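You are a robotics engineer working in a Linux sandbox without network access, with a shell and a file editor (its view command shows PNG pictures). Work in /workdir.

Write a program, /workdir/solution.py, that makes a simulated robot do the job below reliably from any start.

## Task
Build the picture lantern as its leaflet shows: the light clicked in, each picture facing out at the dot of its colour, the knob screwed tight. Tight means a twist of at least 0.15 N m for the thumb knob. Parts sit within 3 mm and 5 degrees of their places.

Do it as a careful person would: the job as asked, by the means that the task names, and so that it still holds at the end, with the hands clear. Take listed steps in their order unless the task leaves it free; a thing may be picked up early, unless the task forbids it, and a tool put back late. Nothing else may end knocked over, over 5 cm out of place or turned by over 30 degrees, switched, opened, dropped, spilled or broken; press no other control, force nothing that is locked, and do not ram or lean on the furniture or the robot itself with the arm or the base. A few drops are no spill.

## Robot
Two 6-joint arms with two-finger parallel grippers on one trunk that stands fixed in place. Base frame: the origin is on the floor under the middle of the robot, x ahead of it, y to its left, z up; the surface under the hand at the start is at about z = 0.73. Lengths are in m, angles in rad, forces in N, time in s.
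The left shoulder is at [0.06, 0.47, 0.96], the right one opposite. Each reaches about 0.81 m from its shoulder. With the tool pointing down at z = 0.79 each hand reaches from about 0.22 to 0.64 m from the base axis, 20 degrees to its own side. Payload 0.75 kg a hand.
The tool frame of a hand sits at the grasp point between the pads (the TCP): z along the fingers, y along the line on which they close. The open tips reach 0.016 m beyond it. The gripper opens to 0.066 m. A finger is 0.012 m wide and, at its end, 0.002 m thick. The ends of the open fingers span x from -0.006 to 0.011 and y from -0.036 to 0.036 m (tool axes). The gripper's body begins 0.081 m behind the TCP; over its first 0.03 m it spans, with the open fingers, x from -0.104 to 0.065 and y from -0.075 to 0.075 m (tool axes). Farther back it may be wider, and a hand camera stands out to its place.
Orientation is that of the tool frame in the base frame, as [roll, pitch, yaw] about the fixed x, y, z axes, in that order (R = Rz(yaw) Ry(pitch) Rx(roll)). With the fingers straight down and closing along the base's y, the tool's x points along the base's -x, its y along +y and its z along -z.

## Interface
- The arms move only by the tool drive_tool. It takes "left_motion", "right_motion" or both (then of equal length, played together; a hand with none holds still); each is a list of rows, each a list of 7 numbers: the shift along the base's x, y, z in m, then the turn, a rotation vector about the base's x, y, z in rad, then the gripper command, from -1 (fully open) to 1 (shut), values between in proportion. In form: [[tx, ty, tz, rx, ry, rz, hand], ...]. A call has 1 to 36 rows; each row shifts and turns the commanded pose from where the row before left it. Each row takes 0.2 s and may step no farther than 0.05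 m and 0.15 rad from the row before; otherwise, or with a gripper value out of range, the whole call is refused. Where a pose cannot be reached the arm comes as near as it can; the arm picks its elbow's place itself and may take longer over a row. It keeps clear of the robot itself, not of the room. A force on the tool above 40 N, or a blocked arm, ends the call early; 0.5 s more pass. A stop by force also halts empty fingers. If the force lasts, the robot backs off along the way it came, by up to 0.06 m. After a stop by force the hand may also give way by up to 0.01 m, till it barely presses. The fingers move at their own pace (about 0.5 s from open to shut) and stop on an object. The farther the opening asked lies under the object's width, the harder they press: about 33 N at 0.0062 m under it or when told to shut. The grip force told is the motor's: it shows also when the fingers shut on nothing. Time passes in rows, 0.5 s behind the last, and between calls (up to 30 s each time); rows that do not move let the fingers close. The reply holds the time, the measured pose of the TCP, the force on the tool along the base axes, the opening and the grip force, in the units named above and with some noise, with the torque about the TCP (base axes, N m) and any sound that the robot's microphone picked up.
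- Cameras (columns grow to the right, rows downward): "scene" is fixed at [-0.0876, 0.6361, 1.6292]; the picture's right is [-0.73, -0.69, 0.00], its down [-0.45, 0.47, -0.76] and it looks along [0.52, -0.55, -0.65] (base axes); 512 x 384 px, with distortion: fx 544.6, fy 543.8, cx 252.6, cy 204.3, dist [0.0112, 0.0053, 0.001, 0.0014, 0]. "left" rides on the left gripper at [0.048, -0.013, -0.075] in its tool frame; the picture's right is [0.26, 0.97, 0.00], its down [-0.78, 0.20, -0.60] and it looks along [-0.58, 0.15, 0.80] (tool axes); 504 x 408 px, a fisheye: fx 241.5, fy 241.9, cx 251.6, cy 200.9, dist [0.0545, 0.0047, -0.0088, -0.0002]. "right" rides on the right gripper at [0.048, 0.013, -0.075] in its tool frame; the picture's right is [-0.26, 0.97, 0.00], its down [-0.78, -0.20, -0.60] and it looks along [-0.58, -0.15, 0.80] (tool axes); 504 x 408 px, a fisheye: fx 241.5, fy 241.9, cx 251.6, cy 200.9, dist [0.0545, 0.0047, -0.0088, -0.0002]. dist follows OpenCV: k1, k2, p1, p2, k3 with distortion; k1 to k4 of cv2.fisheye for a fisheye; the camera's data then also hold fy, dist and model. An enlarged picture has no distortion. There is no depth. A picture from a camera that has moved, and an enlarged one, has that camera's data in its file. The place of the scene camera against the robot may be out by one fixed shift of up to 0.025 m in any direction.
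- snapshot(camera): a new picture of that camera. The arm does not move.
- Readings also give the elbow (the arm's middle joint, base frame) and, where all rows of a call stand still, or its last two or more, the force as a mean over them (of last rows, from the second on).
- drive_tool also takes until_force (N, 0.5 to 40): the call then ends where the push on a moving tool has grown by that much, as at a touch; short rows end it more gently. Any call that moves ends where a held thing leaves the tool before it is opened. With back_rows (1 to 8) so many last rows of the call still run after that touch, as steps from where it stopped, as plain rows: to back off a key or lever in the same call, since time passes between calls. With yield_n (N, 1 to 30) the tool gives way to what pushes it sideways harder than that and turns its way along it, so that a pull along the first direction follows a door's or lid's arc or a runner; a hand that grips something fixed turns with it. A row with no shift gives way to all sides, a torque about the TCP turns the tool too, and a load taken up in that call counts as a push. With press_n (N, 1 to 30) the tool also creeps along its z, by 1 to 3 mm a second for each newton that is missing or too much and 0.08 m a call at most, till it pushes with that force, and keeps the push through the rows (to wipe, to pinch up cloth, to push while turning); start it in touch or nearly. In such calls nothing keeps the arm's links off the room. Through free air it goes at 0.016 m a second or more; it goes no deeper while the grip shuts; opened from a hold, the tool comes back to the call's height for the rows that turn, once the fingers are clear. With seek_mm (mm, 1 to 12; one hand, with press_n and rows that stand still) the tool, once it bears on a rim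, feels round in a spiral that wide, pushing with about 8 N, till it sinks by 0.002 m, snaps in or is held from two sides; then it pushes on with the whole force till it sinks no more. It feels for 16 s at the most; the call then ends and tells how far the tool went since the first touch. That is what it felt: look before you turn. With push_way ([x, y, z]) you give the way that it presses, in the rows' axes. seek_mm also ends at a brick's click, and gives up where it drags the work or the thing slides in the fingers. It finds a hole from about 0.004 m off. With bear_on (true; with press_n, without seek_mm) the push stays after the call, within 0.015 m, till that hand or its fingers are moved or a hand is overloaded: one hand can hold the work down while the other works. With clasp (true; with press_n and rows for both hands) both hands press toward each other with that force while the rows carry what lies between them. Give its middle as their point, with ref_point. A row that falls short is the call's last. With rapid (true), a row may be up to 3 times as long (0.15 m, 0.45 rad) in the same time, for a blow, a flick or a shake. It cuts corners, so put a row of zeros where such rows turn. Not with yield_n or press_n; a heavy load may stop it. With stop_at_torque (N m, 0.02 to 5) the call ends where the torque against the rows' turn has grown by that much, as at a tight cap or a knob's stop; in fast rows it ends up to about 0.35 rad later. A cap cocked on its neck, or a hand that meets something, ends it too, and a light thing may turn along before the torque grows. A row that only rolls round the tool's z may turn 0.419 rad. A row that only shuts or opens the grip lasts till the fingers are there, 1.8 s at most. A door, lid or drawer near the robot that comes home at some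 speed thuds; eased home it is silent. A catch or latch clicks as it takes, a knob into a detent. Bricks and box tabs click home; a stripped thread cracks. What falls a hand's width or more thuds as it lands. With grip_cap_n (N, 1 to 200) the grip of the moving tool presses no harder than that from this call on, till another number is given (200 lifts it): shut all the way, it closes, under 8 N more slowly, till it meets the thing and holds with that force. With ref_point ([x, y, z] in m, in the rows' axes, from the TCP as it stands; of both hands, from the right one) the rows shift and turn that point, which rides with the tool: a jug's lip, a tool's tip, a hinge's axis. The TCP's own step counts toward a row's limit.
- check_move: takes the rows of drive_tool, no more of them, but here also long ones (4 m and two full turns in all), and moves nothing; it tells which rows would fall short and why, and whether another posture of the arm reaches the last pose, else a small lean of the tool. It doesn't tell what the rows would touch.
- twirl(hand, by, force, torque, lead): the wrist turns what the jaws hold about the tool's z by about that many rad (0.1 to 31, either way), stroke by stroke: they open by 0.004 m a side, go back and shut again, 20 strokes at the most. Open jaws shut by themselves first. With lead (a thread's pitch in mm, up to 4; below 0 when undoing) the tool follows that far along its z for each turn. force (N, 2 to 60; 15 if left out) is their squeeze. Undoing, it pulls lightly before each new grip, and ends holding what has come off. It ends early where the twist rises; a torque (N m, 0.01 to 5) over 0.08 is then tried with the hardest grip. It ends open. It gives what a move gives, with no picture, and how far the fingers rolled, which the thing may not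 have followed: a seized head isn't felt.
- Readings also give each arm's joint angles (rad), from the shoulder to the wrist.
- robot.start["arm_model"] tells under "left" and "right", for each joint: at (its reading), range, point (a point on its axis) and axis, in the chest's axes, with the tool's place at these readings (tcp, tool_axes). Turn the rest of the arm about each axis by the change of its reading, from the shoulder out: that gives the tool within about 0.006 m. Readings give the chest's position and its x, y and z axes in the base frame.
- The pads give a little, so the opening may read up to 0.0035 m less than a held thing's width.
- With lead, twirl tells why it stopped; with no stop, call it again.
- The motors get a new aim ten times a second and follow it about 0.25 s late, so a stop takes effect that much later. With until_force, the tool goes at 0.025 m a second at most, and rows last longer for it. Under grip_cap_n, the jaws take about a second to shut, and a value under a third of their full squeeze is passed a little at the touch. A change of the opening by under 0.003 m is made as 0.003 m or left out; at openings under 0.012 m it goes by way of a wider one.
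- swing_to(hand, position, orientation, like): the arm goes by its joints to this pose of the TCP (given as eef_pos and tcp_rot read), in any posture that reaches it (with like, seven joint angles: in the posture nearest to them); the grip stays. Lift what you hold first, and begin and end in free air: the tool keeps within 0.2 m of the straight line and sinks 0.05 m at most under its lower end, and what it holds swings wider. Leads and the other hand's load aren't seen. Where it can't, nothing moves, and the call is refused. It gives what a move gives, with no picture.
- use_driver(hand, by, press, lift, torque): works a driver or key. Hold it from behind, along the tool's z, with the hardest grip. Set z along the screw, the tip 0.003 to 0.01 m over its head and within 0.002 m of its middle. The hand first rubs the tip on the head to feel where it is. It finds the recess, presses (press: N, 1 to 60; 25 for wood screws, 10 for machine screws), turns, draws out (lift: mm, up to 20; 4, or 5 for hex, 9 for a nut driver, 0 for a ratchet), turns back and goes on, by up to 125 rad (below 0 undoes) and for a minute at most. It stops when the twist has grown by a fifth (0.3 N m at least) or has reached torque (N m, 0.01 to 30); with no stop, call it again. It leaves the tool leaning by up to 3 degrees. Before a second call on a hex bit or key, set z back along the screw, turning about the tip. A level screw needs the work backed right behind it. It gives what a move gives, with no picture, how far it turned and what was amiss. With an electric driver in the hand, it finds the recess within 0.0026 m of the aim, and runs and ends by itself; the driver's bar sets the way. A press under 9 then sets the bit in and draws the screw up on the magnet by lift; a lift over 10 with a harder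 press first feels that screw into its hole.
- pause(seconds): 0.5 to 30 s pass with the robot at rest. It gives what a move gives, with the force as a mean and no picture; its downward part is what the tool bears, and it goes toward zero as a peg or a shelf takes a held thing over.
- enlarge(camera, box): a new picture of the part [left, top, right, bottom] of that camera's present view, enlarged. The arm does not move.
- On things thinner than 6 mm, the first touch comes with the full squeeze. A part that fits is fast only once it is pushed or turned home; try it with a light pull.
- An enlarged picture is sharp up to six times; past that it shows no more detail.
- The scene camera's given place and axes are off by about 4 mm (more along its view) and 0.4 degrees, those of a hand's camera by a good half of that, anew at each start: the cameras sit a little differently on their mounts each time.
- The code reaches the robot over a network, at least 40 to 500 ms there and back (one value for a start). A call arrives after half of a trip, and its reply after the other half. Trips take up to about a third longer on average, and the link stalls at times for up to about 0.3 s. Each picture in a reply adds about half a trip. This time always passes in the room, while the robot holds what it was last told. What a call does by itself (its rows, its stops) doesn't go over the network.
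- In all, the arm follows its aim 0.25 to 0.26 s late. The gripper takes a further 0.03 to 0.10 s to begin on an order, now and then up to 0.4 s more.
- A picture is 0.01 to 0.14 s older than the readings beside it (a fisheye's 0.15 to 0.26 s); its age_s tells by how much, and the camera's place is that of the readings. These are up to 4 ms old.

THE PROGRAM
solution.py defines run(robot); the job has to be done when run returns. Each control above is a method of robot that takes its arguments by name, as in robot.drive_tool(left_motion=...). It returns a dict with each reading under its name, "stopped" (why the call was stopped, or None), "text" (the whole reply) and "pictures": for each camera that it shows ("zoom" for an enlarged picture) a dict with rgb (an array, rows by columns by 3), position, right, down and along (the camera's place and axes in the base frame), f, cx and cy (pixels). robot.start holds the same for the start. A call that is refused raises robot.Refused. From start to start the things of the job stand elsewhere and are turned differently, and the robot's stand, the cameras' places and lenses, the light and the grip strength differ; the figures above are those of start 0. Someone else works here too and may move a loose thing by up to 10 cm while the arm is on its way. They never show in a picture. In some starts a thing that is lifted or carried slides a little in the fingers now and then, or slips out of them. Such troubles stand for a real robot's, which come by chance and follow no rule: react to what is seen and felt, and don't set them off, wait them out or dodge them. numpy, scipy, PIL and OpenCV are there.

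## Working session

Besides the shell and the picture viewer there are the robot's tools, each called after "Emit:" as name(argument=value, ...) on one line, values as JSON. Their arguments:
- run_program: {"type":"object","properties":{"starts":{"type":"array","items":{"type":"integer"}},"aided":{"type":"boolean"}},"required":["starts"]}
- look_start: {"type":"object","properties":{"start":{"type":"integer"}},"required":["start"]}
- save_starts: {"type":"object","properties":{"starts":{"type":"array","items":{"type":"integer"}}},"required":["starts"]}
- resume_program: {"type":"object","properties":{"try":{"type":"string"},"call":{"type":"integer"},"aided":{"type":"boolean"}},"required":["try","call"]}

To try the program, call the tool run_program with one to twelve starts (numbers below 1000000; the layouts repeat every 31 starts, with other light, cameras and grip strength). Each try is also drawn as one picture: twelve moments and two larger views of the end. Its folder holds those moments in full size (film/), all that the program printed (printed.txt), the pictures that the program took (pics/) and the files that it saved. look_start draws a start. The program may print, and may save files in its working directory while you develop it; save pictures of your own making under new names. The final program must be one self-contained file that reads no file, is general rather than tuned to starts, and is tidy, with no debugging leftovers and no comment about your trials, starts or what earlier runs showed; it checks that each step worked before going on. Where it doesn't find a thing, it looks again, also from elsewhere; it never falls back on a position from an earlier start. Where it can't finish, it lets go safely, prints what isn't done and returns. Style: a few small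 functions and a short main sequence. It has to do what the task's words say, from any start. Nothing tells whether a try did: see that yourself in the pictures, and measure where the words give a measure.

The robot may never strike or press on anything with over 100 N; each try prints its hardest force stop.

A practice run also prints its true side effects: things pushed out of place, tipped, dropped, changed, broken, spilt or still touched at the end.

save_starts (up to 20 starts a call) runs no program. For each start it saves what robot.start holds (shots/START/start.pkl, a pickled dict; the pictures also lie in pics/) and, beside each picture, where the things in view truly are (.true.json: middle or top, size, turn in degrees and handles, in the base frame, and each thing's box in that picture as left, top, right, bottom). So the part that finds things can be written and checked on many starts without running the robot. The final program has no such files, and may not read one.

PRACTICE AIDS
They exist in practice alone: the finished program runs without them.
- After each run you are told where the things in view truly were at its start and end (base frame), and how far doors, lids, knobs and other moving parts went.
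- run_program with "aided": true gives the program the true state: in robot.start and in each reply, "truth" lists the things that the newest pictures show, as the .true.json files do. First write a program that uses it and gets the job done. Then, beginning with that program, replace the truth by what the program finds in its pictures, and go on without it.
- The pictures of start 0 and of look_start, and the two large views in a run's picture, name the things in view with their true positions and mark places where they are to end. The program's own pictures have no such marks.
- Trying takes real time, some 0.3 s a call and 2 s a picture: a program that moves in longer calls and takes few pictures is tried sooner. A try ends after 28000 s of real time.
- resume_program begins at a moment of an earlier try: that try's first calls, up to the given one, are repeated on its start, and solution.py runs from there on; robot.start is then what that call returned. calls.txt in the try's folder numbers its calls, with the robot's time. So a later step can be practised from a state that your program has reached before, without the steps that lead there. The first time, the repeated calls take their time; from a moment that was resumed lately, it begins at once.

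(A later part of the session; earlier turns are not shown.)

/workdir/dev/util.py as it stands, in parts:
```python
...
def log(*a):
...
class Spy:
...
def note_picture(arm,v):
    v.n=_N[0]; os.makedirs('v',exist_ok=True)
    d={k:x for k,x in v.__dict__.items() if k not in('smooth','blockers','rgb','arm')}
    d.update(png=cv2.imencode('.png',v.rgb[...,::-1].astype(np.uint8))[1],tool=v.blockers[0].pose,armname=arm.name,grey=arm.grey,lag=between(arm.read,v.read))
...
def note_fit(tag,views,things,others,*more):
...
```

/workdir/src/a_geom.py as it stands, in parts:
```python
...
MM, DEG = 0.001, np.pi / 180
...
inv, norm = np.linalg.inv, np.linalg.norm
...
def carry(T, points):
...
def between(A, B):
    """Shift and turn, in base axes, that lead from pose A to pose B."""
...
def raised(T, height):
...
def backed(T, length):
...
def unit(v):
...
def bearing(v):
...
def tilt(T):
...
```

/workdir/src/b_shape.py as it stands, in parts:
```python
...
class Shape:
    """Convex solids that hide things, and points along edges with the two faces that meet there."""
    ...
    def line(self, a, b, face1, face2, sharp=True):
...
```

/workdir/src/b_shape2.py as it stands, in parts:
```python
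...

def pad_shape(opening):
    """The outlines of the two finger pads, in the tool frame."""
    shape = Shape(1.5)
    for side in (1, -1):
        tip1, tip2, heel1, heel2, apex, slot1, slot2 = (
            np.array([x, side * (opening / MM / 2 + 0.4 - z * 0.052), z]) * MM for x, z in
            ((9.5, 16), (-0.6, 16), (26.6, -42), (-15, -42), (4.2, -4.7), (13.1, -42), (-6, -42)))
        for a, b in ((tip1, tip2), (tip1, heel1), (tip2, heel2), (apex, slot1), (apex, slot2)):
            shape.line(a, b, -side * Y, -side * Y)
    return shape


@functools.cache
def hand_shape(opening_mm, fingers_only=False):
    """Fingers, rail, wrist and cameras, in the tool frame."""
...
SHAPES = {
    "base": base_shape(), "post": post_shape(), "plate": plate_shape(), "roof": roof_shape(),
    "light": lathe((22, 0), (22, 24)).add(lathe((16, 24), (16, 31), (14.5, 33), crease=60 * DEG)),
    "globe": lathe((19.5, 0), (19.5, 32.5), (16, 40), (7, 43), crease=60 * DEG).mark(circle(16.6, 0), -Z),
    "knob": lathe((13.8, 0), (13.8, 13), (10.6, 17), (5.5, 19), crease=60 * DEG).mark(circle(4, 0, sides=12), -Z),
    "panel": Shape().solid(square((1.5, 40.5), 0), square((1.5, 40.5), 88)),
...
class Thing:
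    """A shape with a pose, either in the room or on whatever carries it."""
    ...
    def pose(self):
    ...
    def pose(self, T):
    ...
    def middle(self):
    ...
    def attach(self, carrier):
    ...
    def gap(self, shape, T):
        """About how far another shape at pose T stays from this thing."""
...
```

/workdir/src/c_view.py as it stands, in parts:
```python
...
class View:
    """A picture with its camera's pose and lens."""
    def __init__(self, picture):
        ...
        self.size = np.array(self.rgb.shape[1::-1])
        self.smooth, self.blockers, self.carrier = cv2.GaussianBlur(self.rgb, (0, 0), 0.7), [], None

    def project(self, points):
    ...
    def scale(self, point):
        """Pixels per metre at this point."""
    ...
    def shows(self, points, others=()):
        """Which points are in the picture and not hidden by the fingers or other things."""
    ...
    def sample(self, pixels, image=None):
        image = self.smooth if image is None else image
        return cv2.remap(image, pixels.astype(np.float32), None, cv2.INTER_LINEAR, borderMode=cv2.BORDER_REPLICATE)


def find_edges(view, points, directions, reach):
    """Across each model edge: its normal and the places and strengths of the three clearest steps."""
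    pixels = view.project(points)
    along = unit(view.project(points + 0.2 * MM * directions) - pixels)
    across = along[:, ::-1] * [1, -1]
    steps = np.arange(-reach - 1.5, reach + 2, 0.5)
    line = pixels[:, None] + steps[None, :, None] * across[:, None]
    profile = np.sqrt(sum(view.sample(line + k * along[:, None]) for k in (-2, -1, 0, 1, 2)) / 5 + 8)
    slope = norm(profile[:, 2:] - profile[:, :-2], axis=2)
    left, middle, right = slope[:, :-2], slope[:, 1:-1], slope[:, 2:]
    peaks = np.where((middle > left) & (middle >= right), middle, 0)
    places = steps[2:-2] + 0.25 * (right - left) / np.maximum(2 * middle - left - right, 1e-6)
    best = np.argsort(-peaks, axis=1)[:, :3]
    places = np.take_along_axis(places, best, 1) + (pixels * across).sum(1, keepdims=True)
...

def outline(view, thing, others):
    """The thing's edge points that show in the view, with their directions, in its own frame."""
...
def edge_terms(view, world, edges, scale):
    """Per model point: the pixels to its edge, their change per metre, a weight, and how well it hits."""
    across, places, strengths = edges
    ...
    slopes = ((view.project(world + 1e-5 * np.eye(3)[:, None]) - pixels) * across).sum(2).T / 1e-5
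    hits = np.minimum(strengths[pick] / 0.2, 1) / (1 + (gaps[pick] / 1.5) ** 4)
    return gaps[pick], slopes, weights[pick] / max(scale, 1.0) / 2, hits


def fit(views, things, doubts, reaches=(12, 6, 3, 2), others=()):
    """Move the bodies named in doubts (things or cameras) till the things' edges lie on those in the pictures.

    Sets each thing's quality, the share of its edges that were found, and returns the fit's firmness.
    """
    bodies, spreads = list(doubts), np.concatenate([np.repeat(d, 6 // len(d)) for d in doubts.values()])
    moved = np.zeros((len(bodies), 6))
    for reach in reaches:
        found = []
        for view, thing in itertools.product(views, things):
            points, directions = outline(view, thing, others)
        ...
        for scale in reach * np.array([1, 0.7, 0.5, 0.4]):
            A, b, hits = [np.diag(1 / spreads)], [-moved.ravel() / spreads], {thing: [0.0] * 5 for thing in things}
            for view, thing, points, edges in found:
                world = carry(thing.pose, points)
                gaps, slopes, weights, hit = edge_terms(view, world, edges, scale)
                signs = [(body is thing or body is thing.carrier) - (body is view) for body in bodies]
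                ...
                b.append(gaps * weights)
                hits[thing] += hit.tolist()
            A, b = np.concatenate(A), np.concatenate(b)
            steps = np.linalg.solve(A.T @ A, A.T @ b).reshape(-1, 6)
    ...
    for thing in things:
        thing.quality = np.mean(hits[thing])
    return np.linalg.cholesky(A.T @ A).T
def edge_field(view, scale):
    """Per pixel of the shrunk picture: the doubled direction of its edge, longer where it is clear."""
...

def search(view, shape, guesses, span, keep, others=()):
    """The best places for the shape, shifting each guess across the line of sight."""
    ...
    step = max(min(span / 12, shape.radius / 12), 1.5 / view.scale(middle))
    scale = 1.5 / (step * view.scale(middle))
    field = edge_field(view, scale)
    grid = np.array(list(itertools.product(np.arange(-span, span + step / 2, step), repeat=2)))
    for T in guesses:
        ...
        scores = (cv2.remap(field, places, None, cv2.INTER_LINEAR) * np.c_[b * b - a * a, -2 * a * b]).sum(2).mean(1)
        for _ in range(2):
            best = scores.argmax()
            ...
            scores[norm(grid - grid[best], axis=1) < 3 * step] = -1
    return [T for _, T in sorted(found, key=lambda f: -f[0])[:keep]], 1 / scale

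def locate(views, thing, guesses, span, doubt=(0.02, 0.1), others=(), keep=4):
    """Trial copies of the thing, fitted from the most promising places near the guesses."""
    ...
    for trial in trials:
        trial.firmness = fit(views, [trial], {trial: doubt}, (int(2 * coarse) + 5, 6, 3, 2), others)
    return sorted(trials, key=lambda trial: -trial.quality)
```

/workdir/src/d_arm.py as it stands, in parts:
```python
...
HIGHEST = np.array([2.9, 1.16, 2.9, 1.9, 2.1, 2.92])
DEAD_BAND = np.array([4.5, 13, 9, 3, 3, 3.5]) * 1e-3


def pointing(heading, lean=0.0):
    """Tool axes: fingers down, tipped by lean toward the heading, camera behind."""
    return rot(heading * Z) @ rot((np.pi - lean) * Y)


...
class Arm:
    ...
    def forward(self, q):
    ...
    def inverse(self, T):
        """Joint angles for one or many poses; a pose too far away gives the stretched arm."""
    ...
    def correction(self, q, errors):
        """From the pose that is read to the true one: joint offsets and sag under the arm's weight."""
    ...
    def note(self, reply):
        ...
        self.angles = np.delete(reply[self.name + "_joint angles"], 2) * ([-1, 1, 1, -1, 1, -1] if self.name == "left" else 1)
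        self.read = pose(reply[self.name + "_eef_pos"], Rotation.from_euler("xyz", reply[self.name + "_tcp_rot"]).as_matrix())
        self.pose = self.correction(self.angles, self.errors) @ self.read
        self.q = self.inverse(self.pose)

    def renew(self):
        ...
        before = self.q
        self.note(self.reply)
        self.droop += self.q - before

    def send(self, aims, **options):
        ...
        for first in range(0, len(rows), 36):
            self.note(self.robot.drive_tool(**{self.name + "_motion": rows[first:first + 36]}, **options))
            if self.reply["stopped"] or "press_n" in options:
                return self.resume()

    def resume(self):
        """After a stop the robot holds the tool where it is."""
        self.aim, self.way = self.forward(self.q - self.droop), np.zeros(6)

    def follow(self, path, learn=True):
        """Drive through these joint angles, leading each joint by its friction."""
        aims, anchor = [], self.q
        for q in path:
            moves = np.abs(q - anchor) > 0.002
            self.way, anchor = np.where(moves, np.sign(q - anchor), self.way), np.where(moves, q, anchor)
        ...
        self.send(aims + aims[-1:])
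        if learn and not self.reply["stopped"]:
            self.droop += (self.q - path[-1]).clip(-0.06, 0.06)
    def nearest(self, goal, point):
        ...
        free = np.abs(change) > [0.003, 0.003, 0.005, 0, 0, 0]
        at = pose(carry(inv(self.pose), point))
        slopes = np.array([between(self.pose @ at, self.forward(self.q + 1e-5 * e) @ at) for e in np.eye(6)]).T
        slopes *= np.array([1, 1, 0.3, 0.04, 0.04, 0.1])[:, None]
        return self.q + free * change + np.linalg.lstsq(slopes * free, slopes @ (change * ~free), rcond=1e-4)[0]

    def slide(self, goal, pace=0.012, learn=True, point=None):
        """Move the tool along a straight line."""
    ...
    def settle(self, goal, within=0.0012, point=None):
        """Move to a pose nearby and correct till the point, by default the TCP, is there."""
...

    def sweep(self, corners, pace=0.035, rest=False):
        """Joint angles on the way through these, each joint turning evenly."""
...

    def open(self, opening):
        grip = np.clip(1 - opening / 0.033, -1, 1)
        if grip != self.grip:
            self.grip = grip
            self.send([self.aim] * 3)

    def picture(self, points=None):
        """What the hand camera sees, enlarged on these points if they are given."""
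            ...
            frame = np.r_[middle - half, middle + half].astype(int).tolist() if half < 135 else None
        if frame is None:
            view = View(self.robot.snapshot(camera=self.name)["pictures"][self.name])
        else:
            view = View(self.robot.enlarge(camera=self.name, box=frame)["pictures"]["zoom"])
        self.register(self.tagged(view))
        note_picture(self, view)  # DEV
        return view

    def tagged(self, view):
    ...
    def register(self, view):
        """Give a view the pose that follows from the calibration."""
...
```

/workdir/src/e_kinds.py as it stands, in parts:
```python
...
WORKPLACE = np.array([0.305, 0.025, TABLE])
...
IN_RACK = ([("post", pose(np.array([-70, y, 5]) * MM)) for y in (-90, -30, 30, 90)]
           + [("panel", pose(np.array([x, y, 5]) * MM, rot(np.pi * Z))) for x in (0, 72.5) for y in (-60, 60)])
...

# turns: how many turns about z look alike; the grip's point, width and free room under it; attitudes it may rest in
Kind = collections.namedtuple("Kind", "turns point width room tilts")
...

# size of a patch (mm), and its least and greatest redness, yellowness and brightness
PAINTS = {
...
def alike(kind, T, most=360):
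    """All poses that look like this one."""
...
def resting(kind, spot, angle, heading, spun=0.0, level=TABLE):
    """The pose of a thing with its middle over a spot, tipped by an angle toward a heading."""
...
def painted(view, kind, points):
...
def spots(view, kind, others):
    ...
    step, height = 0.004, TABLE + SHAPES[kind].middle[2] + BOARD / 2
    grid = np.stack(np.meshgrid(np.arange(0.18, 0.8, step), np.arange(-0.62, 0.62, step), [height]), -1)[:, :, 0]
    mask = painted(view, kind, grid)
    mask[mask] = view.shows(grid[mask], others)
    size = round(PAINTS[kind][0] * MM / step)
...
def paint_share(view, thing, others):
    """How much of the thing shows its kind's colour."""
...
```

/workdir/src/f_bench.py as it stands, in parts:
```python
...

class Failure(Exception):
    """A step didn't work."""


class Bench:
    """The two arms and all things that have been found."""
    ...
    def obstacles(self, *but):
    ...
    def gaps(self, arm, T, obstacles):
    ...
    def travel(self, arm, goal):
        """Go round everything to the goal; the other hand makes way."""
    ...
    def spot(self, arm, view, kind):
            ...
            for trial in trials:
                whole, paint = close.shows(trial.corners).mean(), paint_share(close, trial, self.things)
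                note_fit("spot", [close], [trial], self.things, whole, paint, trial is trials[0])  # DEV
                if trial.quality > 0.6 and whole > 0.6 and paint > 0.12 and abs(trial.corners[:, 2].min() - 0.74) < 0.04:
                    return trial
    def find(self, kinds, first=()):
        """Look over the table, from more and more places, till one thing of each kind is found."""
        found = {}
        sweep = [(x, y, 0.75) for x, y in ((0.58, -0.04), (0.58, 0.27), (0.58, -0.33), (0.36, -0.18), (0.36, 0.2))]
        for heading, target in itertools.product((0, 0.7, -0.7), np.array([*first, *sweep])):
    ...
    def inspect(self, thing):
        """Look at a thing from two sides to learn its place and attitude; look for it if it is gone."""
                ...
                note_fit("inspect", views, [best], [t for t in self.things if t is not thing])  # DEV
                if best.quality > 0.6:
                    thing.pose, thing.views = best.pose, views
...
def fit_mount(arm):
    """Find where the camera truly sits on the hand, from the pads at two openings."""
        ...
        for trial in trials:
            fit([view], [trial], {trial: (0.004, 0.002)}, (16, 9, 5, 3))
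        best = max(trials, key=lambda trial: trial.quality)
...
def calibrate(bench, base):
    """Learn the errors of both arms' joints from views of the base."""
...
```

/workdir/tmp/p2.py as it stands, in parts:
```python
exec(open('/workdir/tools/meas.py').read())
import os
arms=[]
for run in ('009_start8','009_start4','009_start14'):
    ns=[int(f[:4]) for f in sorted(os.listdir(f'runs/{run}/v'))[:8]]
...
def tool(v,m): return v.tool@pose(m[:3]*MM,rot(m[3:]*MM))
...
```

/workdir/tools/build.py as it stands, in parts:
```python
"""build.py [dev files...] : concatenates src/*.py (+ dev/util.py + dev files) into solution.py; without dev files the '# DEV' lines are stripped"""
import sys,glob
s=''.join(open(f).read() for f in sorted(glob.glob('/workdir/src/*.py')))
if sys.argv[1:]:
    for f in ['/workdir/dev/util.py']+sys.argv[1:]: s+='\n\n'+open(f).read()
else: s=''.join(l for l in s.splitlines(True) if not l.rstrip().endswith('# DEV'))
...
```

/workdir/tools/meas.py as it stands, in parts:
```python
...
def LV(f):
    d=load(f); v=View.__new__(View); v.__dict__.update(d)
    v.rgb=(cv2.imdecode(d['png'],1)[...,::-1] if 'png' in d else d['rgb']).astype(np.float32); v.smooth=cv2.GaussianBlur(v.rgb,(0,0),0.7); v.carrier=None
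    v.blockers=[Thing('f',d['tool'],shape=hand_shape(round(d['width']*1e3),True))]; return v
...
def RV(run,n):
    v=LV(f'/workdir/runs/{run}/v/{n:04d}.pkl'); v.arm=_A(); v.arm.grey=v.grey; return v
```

View /workdir/tmp/a.png

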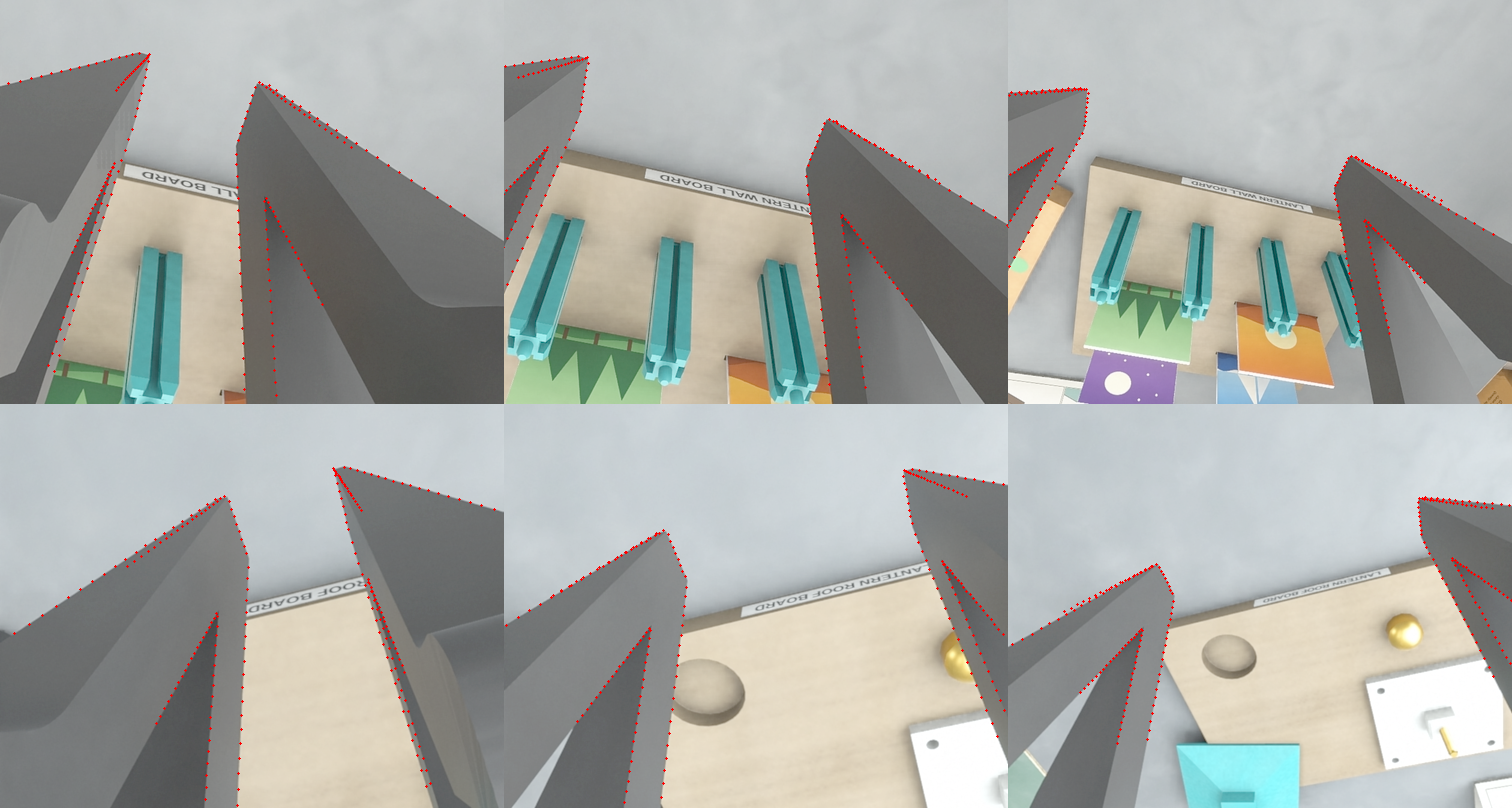

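```bash
cd /workdir && python3 - <<'E'
import re
s=open('src/b_shape2.py').read()
a=s.index('def pad_shape'); b=s.index('@functools.cache\ndef hand_shape')
s=s[:a]+'''def pad_shape(opening):
    """The outlines of the two finger pads, in the tool frame."""
    shape = Shape(1.0)
    corners = np.array([(9.85, -0.1, 16), (-0.3, -0.1, 15.1), (18.7, 2.9, -12.3), (-11, 2.9, -14.9),
                        (3.5, 1.7, -2.2), (6.6, 3.4, -18.2), (-2.5, 3.4, -18.9)]) * MM + opening / 2 * Y
    for side, (a, b) in itertools.product((1, -1), ((0, 1), (0, 2), (1, 3), (4, 5), (4, 6))):
        shape.line(corners[a] * [1, side, 1], corners[b] * [1, side, 1], -side * Y, -side * Y)
    return shape


'''+s[b:]
open('src/b_shape2.py','w').write(s)
E
cat > tmp/p3.py <<'E'
exec(open('/workdir/tools/meas.py').read())
import os,time
for run in ('009_start8','009_start4','009_start14'):
    ns=[int(f[:4]) for f in sorted(os.listdir(f'runs/{run}/v'))[:8]]
    for grp in (ns[1:4],ns[5:8]):
        o=[]
        for n in grp[1:]:
            v=RV(run,n); v.blockers=[]; pads=pad_shape(v.width)
            trials=[Thing("pads",v.tool@pose(np.array(s)*0.002),shape=pads) for s in itertools.product((1,-1),repeat=3)]
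            for t in trials: fit([v],[t],{t:(0.004,0.002)},(24,12,6,3))
            b=max(trials,key=lambda t:t.quality); o+=[b.quality,*(inv(v.tool)@b.pose)[:3,3]*1e3]
        print(np.array(o))
def q2(v,t,others):
    P,D=outline(v,t,others)
    if len(P)<6: return 0
    W=carry(t.pose,P); px=v.project(W); a,b=unit(v.project(W+1e-4*D@t.pose[:3,:3].T)-px).T
    out=[]
    sc=min(1,max(1800,0)/v.scale(t.middle)) 
    F=edge_field(v,sc)
    s=(cv2.remap(F,(px[None]*sc).astype(np.float32),None,cv2.INTER_LINEAR)[0]*np.c_[b*b-a*a,-2*a*b]).sum(1)
    return s.mean(),np.clip(s/0.3,-1,1).mean()
for run in ('009_start8','009_start4','009_start14'):
    for f in sorted(glob.glob(f'runs/{run}/o/*.pkl')):
        if 'pads' in f: continue
        d=load(f); kind,T=d['things'][0]; t=Thing(kind,T)
        v=RV(run,d['views'][0][0]); v.pose=d['views'][0][1]
        if t.middle[0]>.71 and kind in('kit','globe') and np.random.rand()<.6: continue
        print(run[9:],os.path.basename(f)[:-4],(t.middle*1e3).round().astype(int),np.array(q2(v,t,[])),end=' | ')
    print()
E
time python3 tmp/p3.py; python3 - <<'E'
import json,glob
for s in (8,4,14):
    d=json.load(open(glob.glob(f'/workdir/shots/{s}/pics/*scene.true.json')[0]))
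    print(s,[(t['name'].split()[-1],[int(c*1e3) for c in t['centre'][:2]]) for t in d['things'] if 'post' not in t['name'] and 'panel' not in t['name']])
E
```

```text
[ 0.85 -2.78 -3.11  3.37  0.82 -2.71 -3.19  3.38]
[ 0.77  0.84 -3.86 -5.02  0.75  1.1  -3.91 -3.92]
[ 0.79  2.27 -2.81 -2.03  0.88  2.17 -2.82 -1.73]
[ 0.83 -3.05 -0.27  2.83  0.79 -3.18 -0.28  3.  ]
[ 0.8   1.36 -0.02 -1.92  0.88  1.23  0.03 -1.37]
[ 0.88 -1.14  2.16 -1.56  0.86 -1.27  2.1  -0.89]
8 0023_spot_base_5 [530  60 748] [0.85 0.99] | 8 0024_spot_kit_6 [ 695 -296  816] [-0.05 -0.1 ] | 8 0025_spot_kit_7 [503 304 803] [0.24 0.44] | 8 0026_spot_kit_8 [ 740 -213  861] [0.12 0.25] | 8 0029_spot_kit_9 [556 288 784] [0.65 0.84] | 8 0083_spot_kit_11 [531 269 807] [0.14 0.2 ] | 8 0085_spot_roof_13 [ 660 -410  766] [0.73 0.91] | 8 0086_spot_plate_14 [ 561 -206  773] [0.7  0.86] | 8 0087_spot_globe_15 [ 742 -135  766] [0.5  0.56] | 8 0088_spot_light_16 [526 413 741] [0.54 0.56] | 8 0089_spot_knob_17 [594 343 722] [0.44 0.61] | 8 0090_spot_tray_18 [ 563 -258  726] [0.62 0.8 ] | 8 0094_spot_kit_19 [435 286 787] [0.33 0.48] | 8 0098_spot_kit_20 [ 534 -497  750] [0.1  0.18] | 8 0102_spot_kit_21 [ 769 -170  867] [0.21 0.24] | 8 0107_spot_kit_23 [552 323 868] [0.29 0.42] | 8 0108_spot_kit_24 [ 686 -182  871] [0.28 0.25] | 8 0116_spot_kit_26 [563 277 786] [0.67 0.86] | 8 0122_inspect_roof_27 [ 661 -410  761] [0.62 0.78] | 8 0128_inspect_plate_28 [ 562 -205  775] [0.74 0.9 ] | 8 0133_inspect_globe_29 [ 752 -137  764] [0.43 0.59] | 8 0136_spot_globe_30 [ 750 -137  771] [0.54 0.69] | 8 0149_spot_globe_35 [ 747 -135  772] [0.52 0.63] | 8 0157_spot_globe_37 [ 751 -137  772] [0.53 0.67] | 
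4 0024_spot_base_5 [522  28 739] [0.87 0.99] | 4 0025_spot_kit_6 [494 274 781] [0.23 0.32] | 4 0026_spot_kit_7 [ 751 -196  857] [0.12 0.28] | 4 0029_spot_kit_8 [549 284 782] [0.66 0.85] | 4 0042_spot_kit_12 [530 334 863] [0.13 0.17] | 4 0050_spot_kit_14 [547 287 783] [0.67 0.87] | 4 0100_spot_kit_15 [530 250 793] [0.15 0.21] | 4 0101_spot_kit_16 [570 296 768] [0.61 0.77] | 4 0102_spot_roof_17 [ 645 -376  767] [0.79 0.95] | 4 0103_spot_plate_18 [ 596 -169  775] [0.75 0.9 ] | 4 0104_spot_globe_19 [ 636 -173  746] [0.27 0.28] | 4 0105_spot_light_20 [368 338 764] [0.01 0.05] | 4 0106_spot_light_21 [ 428 -305  760] [0.3  0.46] | 4 0107_spot_light_22 [347 273 737] [0.02 0.07] | 4 0108_spot_knob_23 [ 494 -186  757] [0.79 1.  ] | 4 0109_spot_tray_24 [ 557 -246  735] [0.71 0.86] | 4 0114_spot_light_25 [414 579 762] [0.08 0.17] | 4 0115_spot_light_26 [476 -62 730] [0.23 0.41] | 4 0116_spot_light_27 [593 316 733] [0.29 0.29] | 4 0120_spot_light_28 [ 403 -596  756] [0.29 0.47] | 4 0121_spot_light_29 [455   5 739] [0.3  0.48] | 4 0122_spot_light_30 [644 112 772] [0.22 0.44] | 4 0126_spot_light_31 [166 138 723] [0.35 0.39] | 4 0127_spot_light_32 [ 190 -443  731] [0.22 0.3 ] | 4 0128_spot_light_33 [ 449 -423  746] [0.81 0.98] | 4 0134_inspect_roof_34 [ 644 -375  765] [0.78 0.92] | 4 0140_inspect_plate_35 [ 596 -168  773] [0.66 0.83] | 4 0146_inspect_globe_36 [ 650 -186  740] [0.2  0.39] | 4 0149_spot_globe_37 [613  67 765] [0.25 0.45] | 4 0151_spot_globe_39 [ 640 -187  749] [0.37 0.46] | 4 0157_inspect_globe_40 [ 639 -193  751] [0.4 0.5] | 4 0161_spot_globe_42 [ 640 -188  749] [0.36 0.43] | 4 0167_inspect_globe_43 [ 639 -194  751] [0.35 0.48] | 4 0170_spot_globe_44 [ 730 -114  760] [0.42 0.48] | 4 0171_spot_globe_45 [ 640 -188  749] [0.36 0.44] | 
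14 0023_spot_base_5 [607  40 746] [0.82 0.99] | 14 0024_spot_kit_6 [ 793 -238  829] [0.37 0.42] | 14 0025_spot_kit_7 [527 286 791] [0.21 0.36] | 14 0026_spot_kit_8 [767 186 849] [0.03 0.04] | 14 0035_spot_kit_9 [ 815 -160  878] [0.25 0.31] | 14 0039_spot_kit_10 [580 265 807] [0.65 0.82] | 14 0090_spot_kit_11 [504 298 779] [0.27 0.43] | 14 0093_spot_roof_14 [ 632 -379  768] [0.79 0.97] | 14 0094_spot_plate_15 [ 620 -170  776] [0.71 0.9 ] | 14 0096_spot_light_17 [ 427 -308  732] [0.26 0.44] | 14 0097_spot_light_18 [427 288 764] [0.22 0.41] | 14 0098_spot_light_19 [ 504 -419  751] [0.79 0.96] | 14 0099_spot_knob_20 [574 380 758] [0.54 0.65] | 14 0100_spot_tray_21 [ 556 -237  739] [0.57 0.72] | 14 0104_spot_kit_22 [485 283 787] [0.51 0.66] | 14 0110_inspect_roof_23 [ 633 -378  766] [0.77 0.98] | 14 0116_inspect_plate_24 [ 622 -169  774] [0.71 0.92] | 14 0125_spot_globe_26 [ 731 -128  776] [0.53 0.64] | 14 0134_spot_globe_28 [ 731 -127  760] [0.57 0.65] | 14 0140_inspect_globe_29 [ 704 -122  740] [0.27 0.39] | 
8 [('base', [534, 51]), ('globe', [415, -83]), ('plate', [561, -196]), ('roof', [662, -401]), ('module', [490, -335]), ('knob', [434, -174]), ('board', [560, 285]), ('board', [560, -245])]
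4 [('base', [520, 32]), ('globe', [320, -51]), ('plate', [594, -161]), ('roof', [646, -368]), ('module', [449, -414]), ('knob', [494, -181]), ('board', [556, -237])]
14 [('base', [598, 37]), ('globe', [439, -37]), ('plate', [626, -167]), ('roof', [638, -376]), ('module', [511, -415]), ('knob', [410, -119]), ('board', [560, 285]), ('board', [561, -233])]
real	0m3.371s
user	0m3.244s
sys	0m0.223s
```

```bash
cd /workdir && python3 - <<'E'
s=open('src/c_view.py').read()
s=s.replace('''        self.smooth, self.blockers, self.carrier = cv2.GaussianBlur(self.rgb, (0, 0), 0.7), [], None
''','''        self.smooth, self.blockers, self.fields = cv2.GaussianBlur(self.rgb, (0, 0), 0.7), [], {}
''')
s=s.replace('''borderMode=cv2.BORDER_REPLICATE)

''','''borderMode=cv2.BORDER_REPLICATE)

    def agreement(self, points, directions, shrink, shifts=0):
        """How clearly the shrunk picture has edges of these directions at these points."""
        if shrink not in self.fields:
            image = np.sqrt(cv2.GaussianBlur(self.rgb, (0, 0), 0.5 / shrink) + 8)
            image = cv2.warpAffine(image, np.eye(2, 3) * shrink, tuple((self.size * shrink).astype(int).tolist()))
            gx, gy = cv2.Sobel(image, -1, 1, 0) / 8, cv2.Sobel(image, -1, 0, 1) / 8
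            xx, yy, xy = (gx * gx).sum(2), (gy * gy).sum(2), (gx * gy).sum(2)
            self.fields[shrink] = cv2.GaussianBlur(np.dstack([xx - yy, 2 * xy]) / (xx + yy + 0.06)[..., None], (0, 0), 0.8)
        pixels = self.project(points)
        a, b = unit(self.project(points + 1e-4 * directions) - pixels).T
        field = cv2.remap(self.fields[shrink], ((pixels[None] + shifts) * shrink).astype(np.float32), None, cv2.INTER_LINEAR)
        return (field * np.c_[b * b - a * a, -2 * a * b]).sum(2)

''',1)
s=s.replace('''a weight, and how well it hits."""''','''and a weight."""''').replace('''change per metre, and a weight''','''change per metre and a weight''')
s=s.replace('''    hits = np.minimum(strengths[pick] / 0.2, 1) / (1 + (gaps[pick] / 1.5) ** 4)
    return gaps[pick], slopes, weights[pick] / max(scale, 1.0) / 2, hits
''','''    return gaps[pick], slopes, weights[pick] / max(scale, 1.0) / 2


def quality(views, thing, others=()):
    """The share of the thing's edges that the pictures bear out."""
    hits = [0.0] * 5
    for view in views:
        points, directions = outline(view, thing, others)
        if len(points):
            shrink = round(np.clip(1800 / view.scale(thing.middle), 0.2, 1), 1)
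            hits += view.agreement(carry(thing.pose, points), directions @ thing.pose[:3, :3].T, shrink)[0].tolist()
    return np.clip(np.array(hits) / 0.3, -1, 1).mean()
''')
a=s.index('    """Move the bodies named'); b=s.index('    bodies, spreads')
s=s[:a]+'''    """Move the bodies named in doubts (things or cameras) till the things' edges lie on those in the pictures."""\n'''+s[b:]
s=s.replace('''A, b, hits = [np.diag(1 / spreads)], [-moved.ravel() / spreads], {thing: [0.0] * 5 for thing in things}''','''A, b = [np.diag(1 / spreads)], [-moved.ravel() / spreads]''')
s=s.replace('weights, hit = edge_terms','weights = edge_terms').replace('''                hits[thing] += hit.tolist()\n''','')
a=s.index('        thing.quality = np.mean(hits'); b=s.index('def search')
s=s[:a]+'        thing.quality = quality(views, thing, others)\n\n\n'+s[b:]
s=s.replace('''    scale = 1.5 / (step * view.scale(middle))
    field = edge_field(view, scale)
''','''    shrink = 1.5 / (step * view.scale(middle))
''')
a=s.index('        pixels = view.project(points)\n        a, b = unit(view.project(points + 1e-4 * directions) - pixels).T\n        slopes'); b=s.index('        for _ in range(2):')
s=s[:a]+'''        slopes = (view.project(points + 1e-4 * axes[:, None]) - view.project(points)) / 1e-4
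        scores = view.agreement(points, directions, shrink, np.tensordot(grid, slopes, 1)).mean(1)
'''+s[b:]
s=s.replace('[:keep]], 1 / scale','[:keep]], 1 / shrink').replace('trial.firmness = fit(','fit(')
open('src/c_view.py','w').write(s)

s=open('src/d_arm.py').read()
s=s.replace('''DEAD_BAND = np.array([4.5, 13, 9, 3, 3, 3.5]) * 1e-3
''','''DEAD_BAND = np.array([4.5, 13, 9, 3, 3, 3.5]) * 1e-3
STIFFNESS = np.array([43, 150, 120, 10, 37, 10.0])


class Failure(Exception):
    """A step didn't work."""
''')
s=s.replace('''**options))
            if self.reply["stopped"] or "press_n" in options:
                return self.resume()
''','''**options))
            note_move(self)  # DEV
            if self.reply["stopped"]:
                self.resume()
                raise Failure(self.reply["stopped"])
''')
s=s.replace('''    def follow(self, path, learn=True):
        """Drive through these joint angles, leading each joint by its friction."""
        aims, anchor = [], self.q
        for q in path:
''','''    def slopes(self, point):
        """How a point that rides with the tool shifts and turns with each joint."""
        at = pose(carry(inv(self.pose), point))
        return np.array([between(self.pose @ at, self.forward(self.q + 1e-5 * e) @ at) for e in np.eye(6)]).T / 1e-5

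    def follow(self, path, learn=True):
        """Drive through these joint angles, leading each joint by its friction."""
        aims, anchor = [], self.q
        for q in path:
''')
s=s.replace('''        if learn and not self.reply["stopped"]:''','''        if learn:''')
s=s.replace('''        at = pose(carry(inv(self.pose), point))
        slopes = np.array([between(self.pose @ at, self.forward(self.q + 1e-5 * e) @ at) for e in np.eye(6)]).T
        slopes *= np.array([1, 1, 0.3, 0.04, 0.04, 0.1])[:, None]
''','''        slopes = self.slopes(point) * np.array([1, 1, 0.3, 0.04, 0.04, 0.1])[:, None]
''')
s=s.replace('''    def sweep(self''','''    def press(self, point, force, ripples=((0, 0, 0),)):
        """Push down at a point that rides with the tool; the ripples are further forces, one after the other."""
        give = self.slopes(point)[:3].T / STIFFNESS[:, None]
        loads = [-force * share * Z for share in np.linspace(0, 1, int(force / 4) + 2)[1:]]
        self.follow([self.q + give @ load for load in loads + [loads[-1] + ripple for ripple in ripples]], learn=False)

    def sweep(self''')
s=s.replace('''    def open(self, opening):
        grip = np.clip(1 - opening / 0.033, -1, 1)
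        if grip != self.grip:
            self.grip = grip
            self.send([self.aim] * 3)
''','''    def open(self, opening, force=200):
        grip = np.clip(1 - opening / 0.033, -1, 1)
        if grip != self.grip:
            self.grip = grip
            self.send([self.aim] * 4, grip_cap_n=force)
''')
s=s.replace('''        if frame is None:
            view = View(self.robot.snapshot(camera=self.name)["pictures"][self.name])
        else:
            view = View(self.robot.enlarge(camera=self.name, box=frame)["pictures"]["zoom"])
        self.register(self.tagged(view))
''','''        self.note(self.robot.enlarge(camera=self.name, box=frame) if frame else self.robot.snapshot(camera=self.name))
        view = self.register(self.tagged(View(self.reply["pictures"]["zoom" if frame else self.name])))
''')
open('src/d_arm.py','w').write(s)

s=open('src/e_kinds.py').read()
a=s.index('# turns: how many'); b=s.index('# size of a patch')
s=s[:a]+'''# how many turns about z look alike; the tilts it may rest in; where it is gripped, its width there, the greatest lean of the grip
Kind = collections.namedtuple("Kind", "turns tilts point width lean", defaults=(None,) * 3)
KINDS = {
    "kit": Kind(1, (0,)), "rack": Kind(2, (0,)), "tray": Kind(2, (0,)),
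    "base": Kind(4, (0,), (48.7, 0, 21.5), 52.6, 50), "post": Kind(4, (0, 90), (0, 0, 68), 18, 120),
    "panel": Kind(2, (0,), (0, 0, 76), 3, 40), "plate": Kind(4, (0, 10), (0, 0, 14.5), 24, 40),
    "roof": Kind(4, (0, 10), (0, 0, 28.5), 32, 40), "light": Kind(360, (0, 90, 180), (0, 0, 19.5), 44, 180),
    "globe": Kind(360, (0, 40, 90, 180), (0, 0, 21), 39, 180), "knob": Kind(360, (0, 45, 90, 180), (0, 0, 7.5), 27, 180),
}

'''+s[b:]
s=s.replace('''np.arange(0.18, 0.8, step), np.arange(-0.62, 0.62, step), [height]), -1)[:, :, 0]
    mask = painted(view, kind, grid)
''','''np.arange(0.2, 0.65 + SHAPES[kind].radius, step), np.arange(-0.62, 0.62, step), [height]), -1)[:, :, 0]
    mask = painted(view, kind, grid) & (norm(grid - view.pose[:3, 3], axis=2) < 0.5)
''')
open('src/e_kinds.py','w').write(s)

s=open('src/f_bench.py').read()
s=s.replace('''class Failure(Exception):
    """A step didn't work."""


''','''GOOD = 0.72


''')
s=s.replace('close.shows(trial.corners).mean(), paint_share(close, trial, self.things)','close.shows(trial.corners).mean(), paint_share(view, trial, self.things)')
s=s.replace('trial.quality > 0.6 and whole > 0.6 and paint > 0.12 and','trial.quality > GOOD and whole > 0.6 and paint > 0.05 and')
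s=s.replace('best.quality > 0.6:','best.quality > GOOD:').replace('(16, 9, 5, 3))','(24, 12, 6, 3))')
s=s.replace('''((0.58, -0.04), (0.58, 0.27), (0.58, -0.33), (0.36, -0.18), (0.36, 0.2))''','''((0.57, 0.28), (0.57, 0.03), (0.57, -0.33), (0.38, -0.14), (0.36, 0.2), (0.36, -0.4))''')
open('src/f_bench.py','w').write(s)
E
cat > src/g_skills.py <<'E'


# ---------------------------------------------------------------- taking and placing

CONTACT = np.array([1.5, 0, 11]) * MM


def jaw_opening(kind):
    return min(KINDS[kind].width + 24, 66)


def grips(kind, most_lean):
    """Tool poses in a thing's frame; the fingers close along its x or an axis that looks alike."""
    leans = np.radians([lean for lean in range(-170, 181, 10) if abs(lean) <= min(most_lean, KINDS[kind].lean)])
    contact = CONTACT * [most_lean > 0, 1, 1]
    poses = [pose(np.array(KINDS[kind].point) * MM, pointing(side * np.pi / 2, lean)) @ pose(-contact)
             for side in ((1,) if KINDS[kind].turns > 4 else (1, -1)) for lean in leans]
    return np.concatenate([alike(kind, np.eye(4), 24) @ grip for grip in poses])


def strain(arm, T, height):
    """How awkward these tool poses are, with the ways up and back from them; endless where out of reach."""
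    ease = np.min([arm.ease(near) for near in (T, raised(T, height), backed(T, 0.06))], 0)
    lean = np.pi - tilt(T)
    cost = lean ** 2 + 0.5 * lean + 4 * (0.3 - ease).clip(0) + 0.06 * np.abs(arm.inverse(T)[..., 5])
    return np.where((ease > 0.03) & (lean < 62 * DEG), cost, np.inf)


def plan(bench, thing, goals, height=0.05, most_lean=180):
    """The easiest arm, grip and goal with which the thing can be taken and brought there, if there is any."""
    options, goals, others = grips(thing.kind, most_lean), np.array(goals), bench.obstacles(thing)
    costs = np.array([strain(arm, thing.pose @ options, 0.04) + strain(arm, goals[:, None] @ options, height) for arm in bench.arms])
    hand = hand_shape(round(jaw_opening(thing.kind)))

    @functools.cache
    def free(goal, grip):
        T = raised((thing.pose if goal is None else goals[goal]) @ options[grip], 0.006)
        return all(other.gap(hand, near) > 0.004 for near in (T, backed(T, 0.04)) for other in others)

    for index in np.argsort(costs, axis=None)[:np.isfinite(costs).sum()]:
        arm, goal, grip = np.unravel_index(index, costs.shape)
        if free(None, grip) and free(goal, grip):
            log("plan", thing.kind, bench.arms[arm].name, costs[arm, goal, grip], 180 - tilt(thing.pose @ options[grip]) / DEG, 180 - tilt(goals[goal] @ options[grip]) / DEG)  # DEV
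            return bench.arms[arm], options[grip], goals[goal]


def refit(bench, arm, thing, span=0.012, doubt=(0.004, 0.04)):
    """Correct the thing's pose from one close look."""
    view = arm.picture(np.concatenate([thing.corners + span * way for way in (X, -X, Y, -Y)]))
    for best in locate([view], thing, [thing.pose], span, doubt, bench.things, 2)[:1]:
        note_fit("refit", [view], [best], [t for t in bench.things if t is not thing], between(thing.pose, best.pose) * 1e3)  # DEV
        if best.quality > 0.55:
            thing.pose = best.pose
            return
    raise Failure("the " + thing.kind + " isn't where it was")


def grasp(bench, arm, thing, grip):
    arm.open(jaw_opening(thing.kind) * MM)
    bench.travel(arm, backed(thing.pose @ grip, 0.06))
    for back in (0.06, 0.025):
        arm.settle(backed(thing.pose @ grip, back), 0.003)
        refit(bench, arm, thing)
    arm.settle(backed(thing.pose @ grip, 0.008), 0.002)
    arm.settle(thing.pose @ grip, 0.0015)
    log("at grip", between(thing.pose @ grip, arm.pose) * 1e3)  # DEV
    arm.open(0)
    log("shut", arm.width * 1e3, arm.reply[arm.name + "_finger_force"], between(thing.pose @ grip, arm.pose) * 1e3)  # DEV
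    if abs(arm.width / MM - KINDS[thing.kind].width + 1.5) > 4:
        raise Failure("the fingers missed the " + thing.kind)


def pick(bench, arm, thing, grip):
    grasp(bench, arm, thing, grip)
    thing.attach(arm)
    thing.pose, arm.held = arm.pose @ pose(-carry(thing.local, np.array(KINDS[thing.kind].point) * MM)[1] * Y) @ thing.local, thing
    arm.slide(raised(arm.pose, 0.02), 0.005, learn=False)
    arm.slide(raised(arm.pose, 0.025))
    refit(bench, arm, thing, 0.006, (0.002, 0.04))


def let_go(arm, kind):
    if arm.held:
        arm.held.attach(None)
    arm.held = None
    arm.open(min(KINDS[kind].width + 12, 66) * MM)
    arm.slide(backed(arm.pose, 0.012), 0.006)
    arm.slide(backed(arm.pose, 0.04))


def put(bench, arm, goal):
    """Set the held thing down on the table."""
    thing = arm.held
    bench.travel(arm, raised(goal, 0.035) @ inv(thing.local))
    refit(bench, arm, thing, 0.008, (0.002, 0.05))
    arm.settle(raised(goal, 0.01) @ inv(thing.local), 0.002)
    arm.slide(raised(goal, -0.003) @ inv(thing.local), 0.004, learn=False)
    arm.press(thing.middle, 2)
    log("put", between(goal, thing.pose) * 1e3)  # DEV
    let_go(arm, thing.kind)
E
cat >> dev/util.py <<'E'
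def note_move(arm):
    r=arm.reply; n=arm.name
    with open('moves.txt','a') as f: print(n,_N[0],*arm.inverse(arm.aim).round(5),*arm.inverse(arm.read).round(5),*r[n+'_ft_force'],*r[n+'_moment'],arm.width,r[n+'_finger_force'],file=f)
    for k in r:
        if 'sound' in k or 'hear' in k: log('SOUND',r[k])
class _P(pickle.Pickler):
    def persistent_id(s,o):
        if isinstance(o,type) and o.__name__ in('Arm','Thing','Shape','View','Bench','Lantern') : return 'c'+o.__name__
        if isinstance(o,Spy): return 'r'
        if isinstance(o,Shape):
            for k,v in SHAPES.items():
                if v is o: return 's'+k
class _U(pickle.Unpickler):
    def persistent_load(s,k): return s.robot if k=='r' else globals()[k[1:]] if k[0]=='c' else SHAPES[k[1:]]
def save(name,bench):
    for t in bench.things: t.__dict__.pop('views',None)
    for a in bench.arms: a.reply={k:v for k,v in a.reply.items() if k!='pictures'}; a.lens.fields={}
    _P(open('ck_%s.pkl'%name,'wb')).dump((_N[0],bench)); log('CHECKPOINT',name,_N[0])
    with open('ck.txt','a') as f: print(name,_N[0],_N[1],file=f)
def restore(robot,f):
    u=_U(open(f,'rb')); u.robot=robot; _N[0],bench=u.load(); return bench
def steps(robot,todo,resume=None):
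    """todo: list of (name, function(bench)); resume: (run dir, name of the last step done)"""
    import traceback
    robot=Spy(robot)
    if resume:
        bench=restore(robot,'/workdir/runs/%s/ck_%s.pkl'%resume); todo=todo[[n for n,_ in todo].index(resume[1])+1:]
    else: bench=Bench(robot)
    for name,f in todo:
        try: f(bench)
        except Exception as e:
            log(traceback.format_exc()); print('FAILED in',name,repr(e)); return
        save(name,bench)
    print('done')
def named(bench,kind): return [t for t in bench.things if t.kind==kind]
E
cat > dev/t2.py <<'E'
def s_cal(bench):
    for arm in bench.arms:
        bench.travel(arm,pose([0.34,0.5*arm.shoulder[1],0.95],pointing(0,-0.1)))
        fit_mount(arm)
    base,kit=bench.find(['base','kit'])
    log(calibrate(bench,base))
def s_find(bench):
    kit,=named(bench,'kit'); bench.inspect(kit)
    bench.things.remove(kit); rack=Thing('rack',kit.pose); bench.things.append(rack)
    bench.things+=[Thing(k,T,rack) for k,T in IN_RACK]
    bench.find(['roof','plate','light','globe','knob','tray'],[(0.57,-0.33,0.75),(0.38,-0.14,0.75)])
    for t in bench.things: log('END',t.kind,t.middle*1e3,tilt(t.pose)/DEG,bearing(t.pose[:3,0])/DEG)
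def s_base(bench):
    base,=named(bench,'base')
    goals=[resting('base',WORKPLACE,0,0,a*DEG) for a in range(0,360,15)]
    arm,grip,goal=plan(bench,base,goals)
    pick(bench,arm,base,grip)
    put(bench,arm,goal)
    bench.inspect(base)
def s_drag(bench):
    rack,=named(bench,'rack'); post=named(bench,'post')[2]
    target=pose([0.51,0.36,rack.pose[2,3]],rack.pose[:3,:3])
    arm,grip,goal=plan(bench,post,[target@post.local])
    grasp(bench,arm,post,grip)
    arm.slide(pose(target[:3,3]-rack.pose[:3,3])@arm.pose,0.008,learn=False)
    log('dragged',between(goal@grip,arm.pose)*1e3)
    arm.picture()
    let_go(arm,'post')
    arm.picture()
def run(robot): steps(robot,[('cal',s_cal),('find',s_find),('base',s_base),('drag',s_drag)])
E
sed -i 's/v.carrier=None/v.fields={}/' tools/meas.py; sed -i "s/not in('smooth','blockers','rgb','arm')/not in('smooth','blockers','rgb','arm','fields')/" dev/util.py
python3 tools/build.py dev/t2.py && grep -i -m3 "sound\|hear" -r runs/00[1-7]*/calls.txt runs/00[1-7]*/printed.txt | head -3; head -3 runs/009_start8/calls.txt | cut -c1-200
```

```text
1 2.2 s drive_tool
2 3.8 s drive_tool
3 3.9 s enlarge
```

Emit:
run_program(starts=[0,8])

```text
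start 0: the program ran to its end; ended at 10 s after 4 calls; force stops 0; side effects: none; picture: runs/010_start0/film.png
truly, at the start (base frame, m): lantern base middle [0.574, -0.013, 0.743], turned 24.0 degrees; corner post middle [0.54, 0.325, 0.79], turned -90.0 degrees; corner post middle [0.54, 0.265, 0.79], turned -90.0 degrees; corner post middle [0.54, 0.205, 0.79], turned -90.0 degrees; corner post middle [0.54, 0.145, 0.79], turned -90.0 degrees; blue picture panel middle [0.683, 0.295, 0.779], turned -90.0 degrees; orange picture panel middle [0.61, 0.295, 0.779], turned -90.0 degrees; green picture panel middle [0.61, 0.175, 0.779], turned -90.0 degrees; purple picture panel middle [0.683, 0.175, 0.779], turned -90.0 degrees; light globe middle [0.467, -0.161, 0.751], turned 161.0 degrees; ceiling plate middle [0.65, -0.22, 0.772], turned -90.0 degrees; lantern roof middle [0.683, -0.416, 0.764], turned 143.0 degrees; light module middle [0.54, -0.385, 0.752], turned 180.0 degrees; thumb knob middle [0.48, -0.259, 0.739], turned -82.0 degrees
truly, at the end (base frame, m): lantern base middle [0.574, -0.013, 0.743], turned 24.0 degrees; corner post middle [0.54, 0.325, 0.79], turned -90.0 degrees; corner post middle [0.54, 0.265, 0.79], turned -90.0 degrees; corner post middle [0.54, 0.205, 0.79], turned -90.0 degrees; corner post middle [0.54, 0.145, 0.79], turned -90.0 degrees; blue picture panel middle [0.683, 0.295, 0.779], turned -90.0 degrees; orange picture panel middle [0.61, 0.295, 0.779], turned -90.0 degrees; green picture panel middle [0.61, 0.175, 0.779], turned -90.0 degrees; purple picture panel middle [0.683, 0.175, 0.779], turned -90.0 degrees; light globe middle [0.467, -0.161, 0.751], turned 161.0 degrees; ceiling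 plate middle [0.65, -0.22, 0.772], turned -90.0 degrees; lantern roof middle [0.683, -0.416, 0.764], turned 143.0 degrees; light module middle [0.54, -0.385, 0.752], turned 180.0 degrees; thumb knob middle [0.48, -0.259, 0.739], turned -82.0 degrees; lantern wall board middle [0.61, 0.235, 0.738], turned -90.0 degrees
FAILED in cal KeyError('left_width')

start 8: the program ran to its end; ended at 4 s after 3 calls; force stops 0; side effects: none; picture: runs/010_start8/film.png
truly, at the start (base frame, m): lantern base middle [0.534, 0.051, 0.743], turned -19.0 degrees; corner post middle [0.49, 0.375, 0.79], turned -90.0 degrees; corner post middle [0.49, 0.315, 0.79], turned -90.0 degrees; corner post middle [0.49, 0.255, 0.79], turned -90.0 degrees; corner post middle [0.49, 0.195, 0.79], turned -90.0 degrees; blue picture panel middle [0.633, 0.345, 0.779], turned -90.0 degrees; orange picture panel middle [0.56, 0.345, 0.779], turned -90.0 degrees; green picture panel middle [0.56, 0.225, 0.779], turned -90.0 degrees; purple picture panel middle [0.633, 0.225, 0.779], turned -90.0 degrees; light globe middle [0.415, -0.083, 0.751], turned 59.0 degrees; ceiling plate middle [0.561, -0.196, 0.772], turned 87.0 degrees; lantern roof middle [0.662, -0.401, 0.762], turned -30.0 degrees; light module middle [0.49, -0.335, 0.752], turned 180.0 degrees; thumb knob middle [0.434, -0.174, 0.746], turned 79.0 degrees; lantern wall board middle [0.56, 0.285, 0.738], turned -90.0 degrees; lantern roof board middle [0.56, -0.245, 0.738], turned -90.0 degrees
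truly, at the end (base frame, m): lantern base middle [0.534, 0.051, 0.743], turned -19.0 degrees; corner post middle [0.49, 0.375, 0.79], turned -90.0 degrees; corner post middle [0.49, 0.315, 0.79], turned -90.0 degrees; corner post middle [0.49, 0.255, 0.79], turned -90.0 degrees; corner post middle [0.49, 0.195, 0.79], turned -90.0 degrees; blue picture panel middle [0.633, 0.345, 0.779], turned -90.0 degrees; orange picture panel middle [0.56, 0.345, 0.779], turned -90.0 degrees; green picture panel middle [0.56, 0.225, 0.779], turned -90.0 degrees; purple picture panel middle [0.633, 0.225, 0.779], turned -90.0 degrees; light globe middle [0.415, -0.083, 0.751], turned 59.0 degrees; ceiling plate middle [0.561, -0.196, 0.772], turned 87.0 degrees; lantern roof middle [0.662, -0.401, 0.762], turned -30.0 degrees; light module middle [0.49, -0.335, 0.752], turned 180.0 degrees; thumb knob middle [0.434, -0.174, 0.746], turned 79.0 degrees; lantern wall board middle [0.56, 0.285, 0.738], turned -90.0 degrees; lantern roof board middle [0.56, -0.245, 0.738], turned -90.0 degrees
FAILED in cal KeyError('left_width')
```

```bash
cd /workdir && python3 - <<'E'
s=open('src/d_arm.py').read()
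s=s.replace('''        self.read = pose(reply[self.name + "_eef_pos"], Rotation.from_euler("xyz", reply[self.name + "_tcp_rot"]).as_matrix())
        self.pose = self.correction(self.angles, self.errors) @ self.read
''','''        self.stand(pose(reply[self.name + "_eef_pos"], Rotation.from_euler("xyz", reply[self.name + "_tcp_rot"]).as_matrix()))

    def stand(self, read):
        self.read, self.pose = read, self.correction(self.angles, self.errors) @ read
''')
s=s.replace('''        self.note(self.reply)
        self.droop''','''        self.stand(self.read)
        self.droop''')
s=s.replace('''        self.note(self.robot.enlarge(camera=self.name, box=frame) if frame else self.robot.snapshot(camera=self.name))
        view = self.register(self.tagged(View(self.reply["pictures"]["zoom" if frame else self.name])))
''','''        reply = self.robot.enlarge(camera=self.name, box=frame) if frame else self.robot.snapshot(camera=self.name)
        view = self.register(self.tagged(View(reply["pictures"]["zoom" if frame else self.name])))
''')
s=s.replace('''        note_picture(self, view)  # DEV
''','''        note_picture(self, view)  # DEV
        self.stand(view.read)
''')
open('src/d_arm.py','w').write(s)
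E
python3 tools/build.py dev/t2.py; python3 - <<'E'
import pickle,numpy as np
d=pickle.load(open('/workdir/runs/009_start8/v/0023.pkl','rb')); print(d['pose'][:3,3], d['lag'])
E
```

```text
[ 0.41199538 -0.06561111  1.03144974] [ 9.32837324e-05 -1.07088779e-04  2.23062422e-04  1.39545110e-04
  3.52598608e-04  8.81065661e-04]
```

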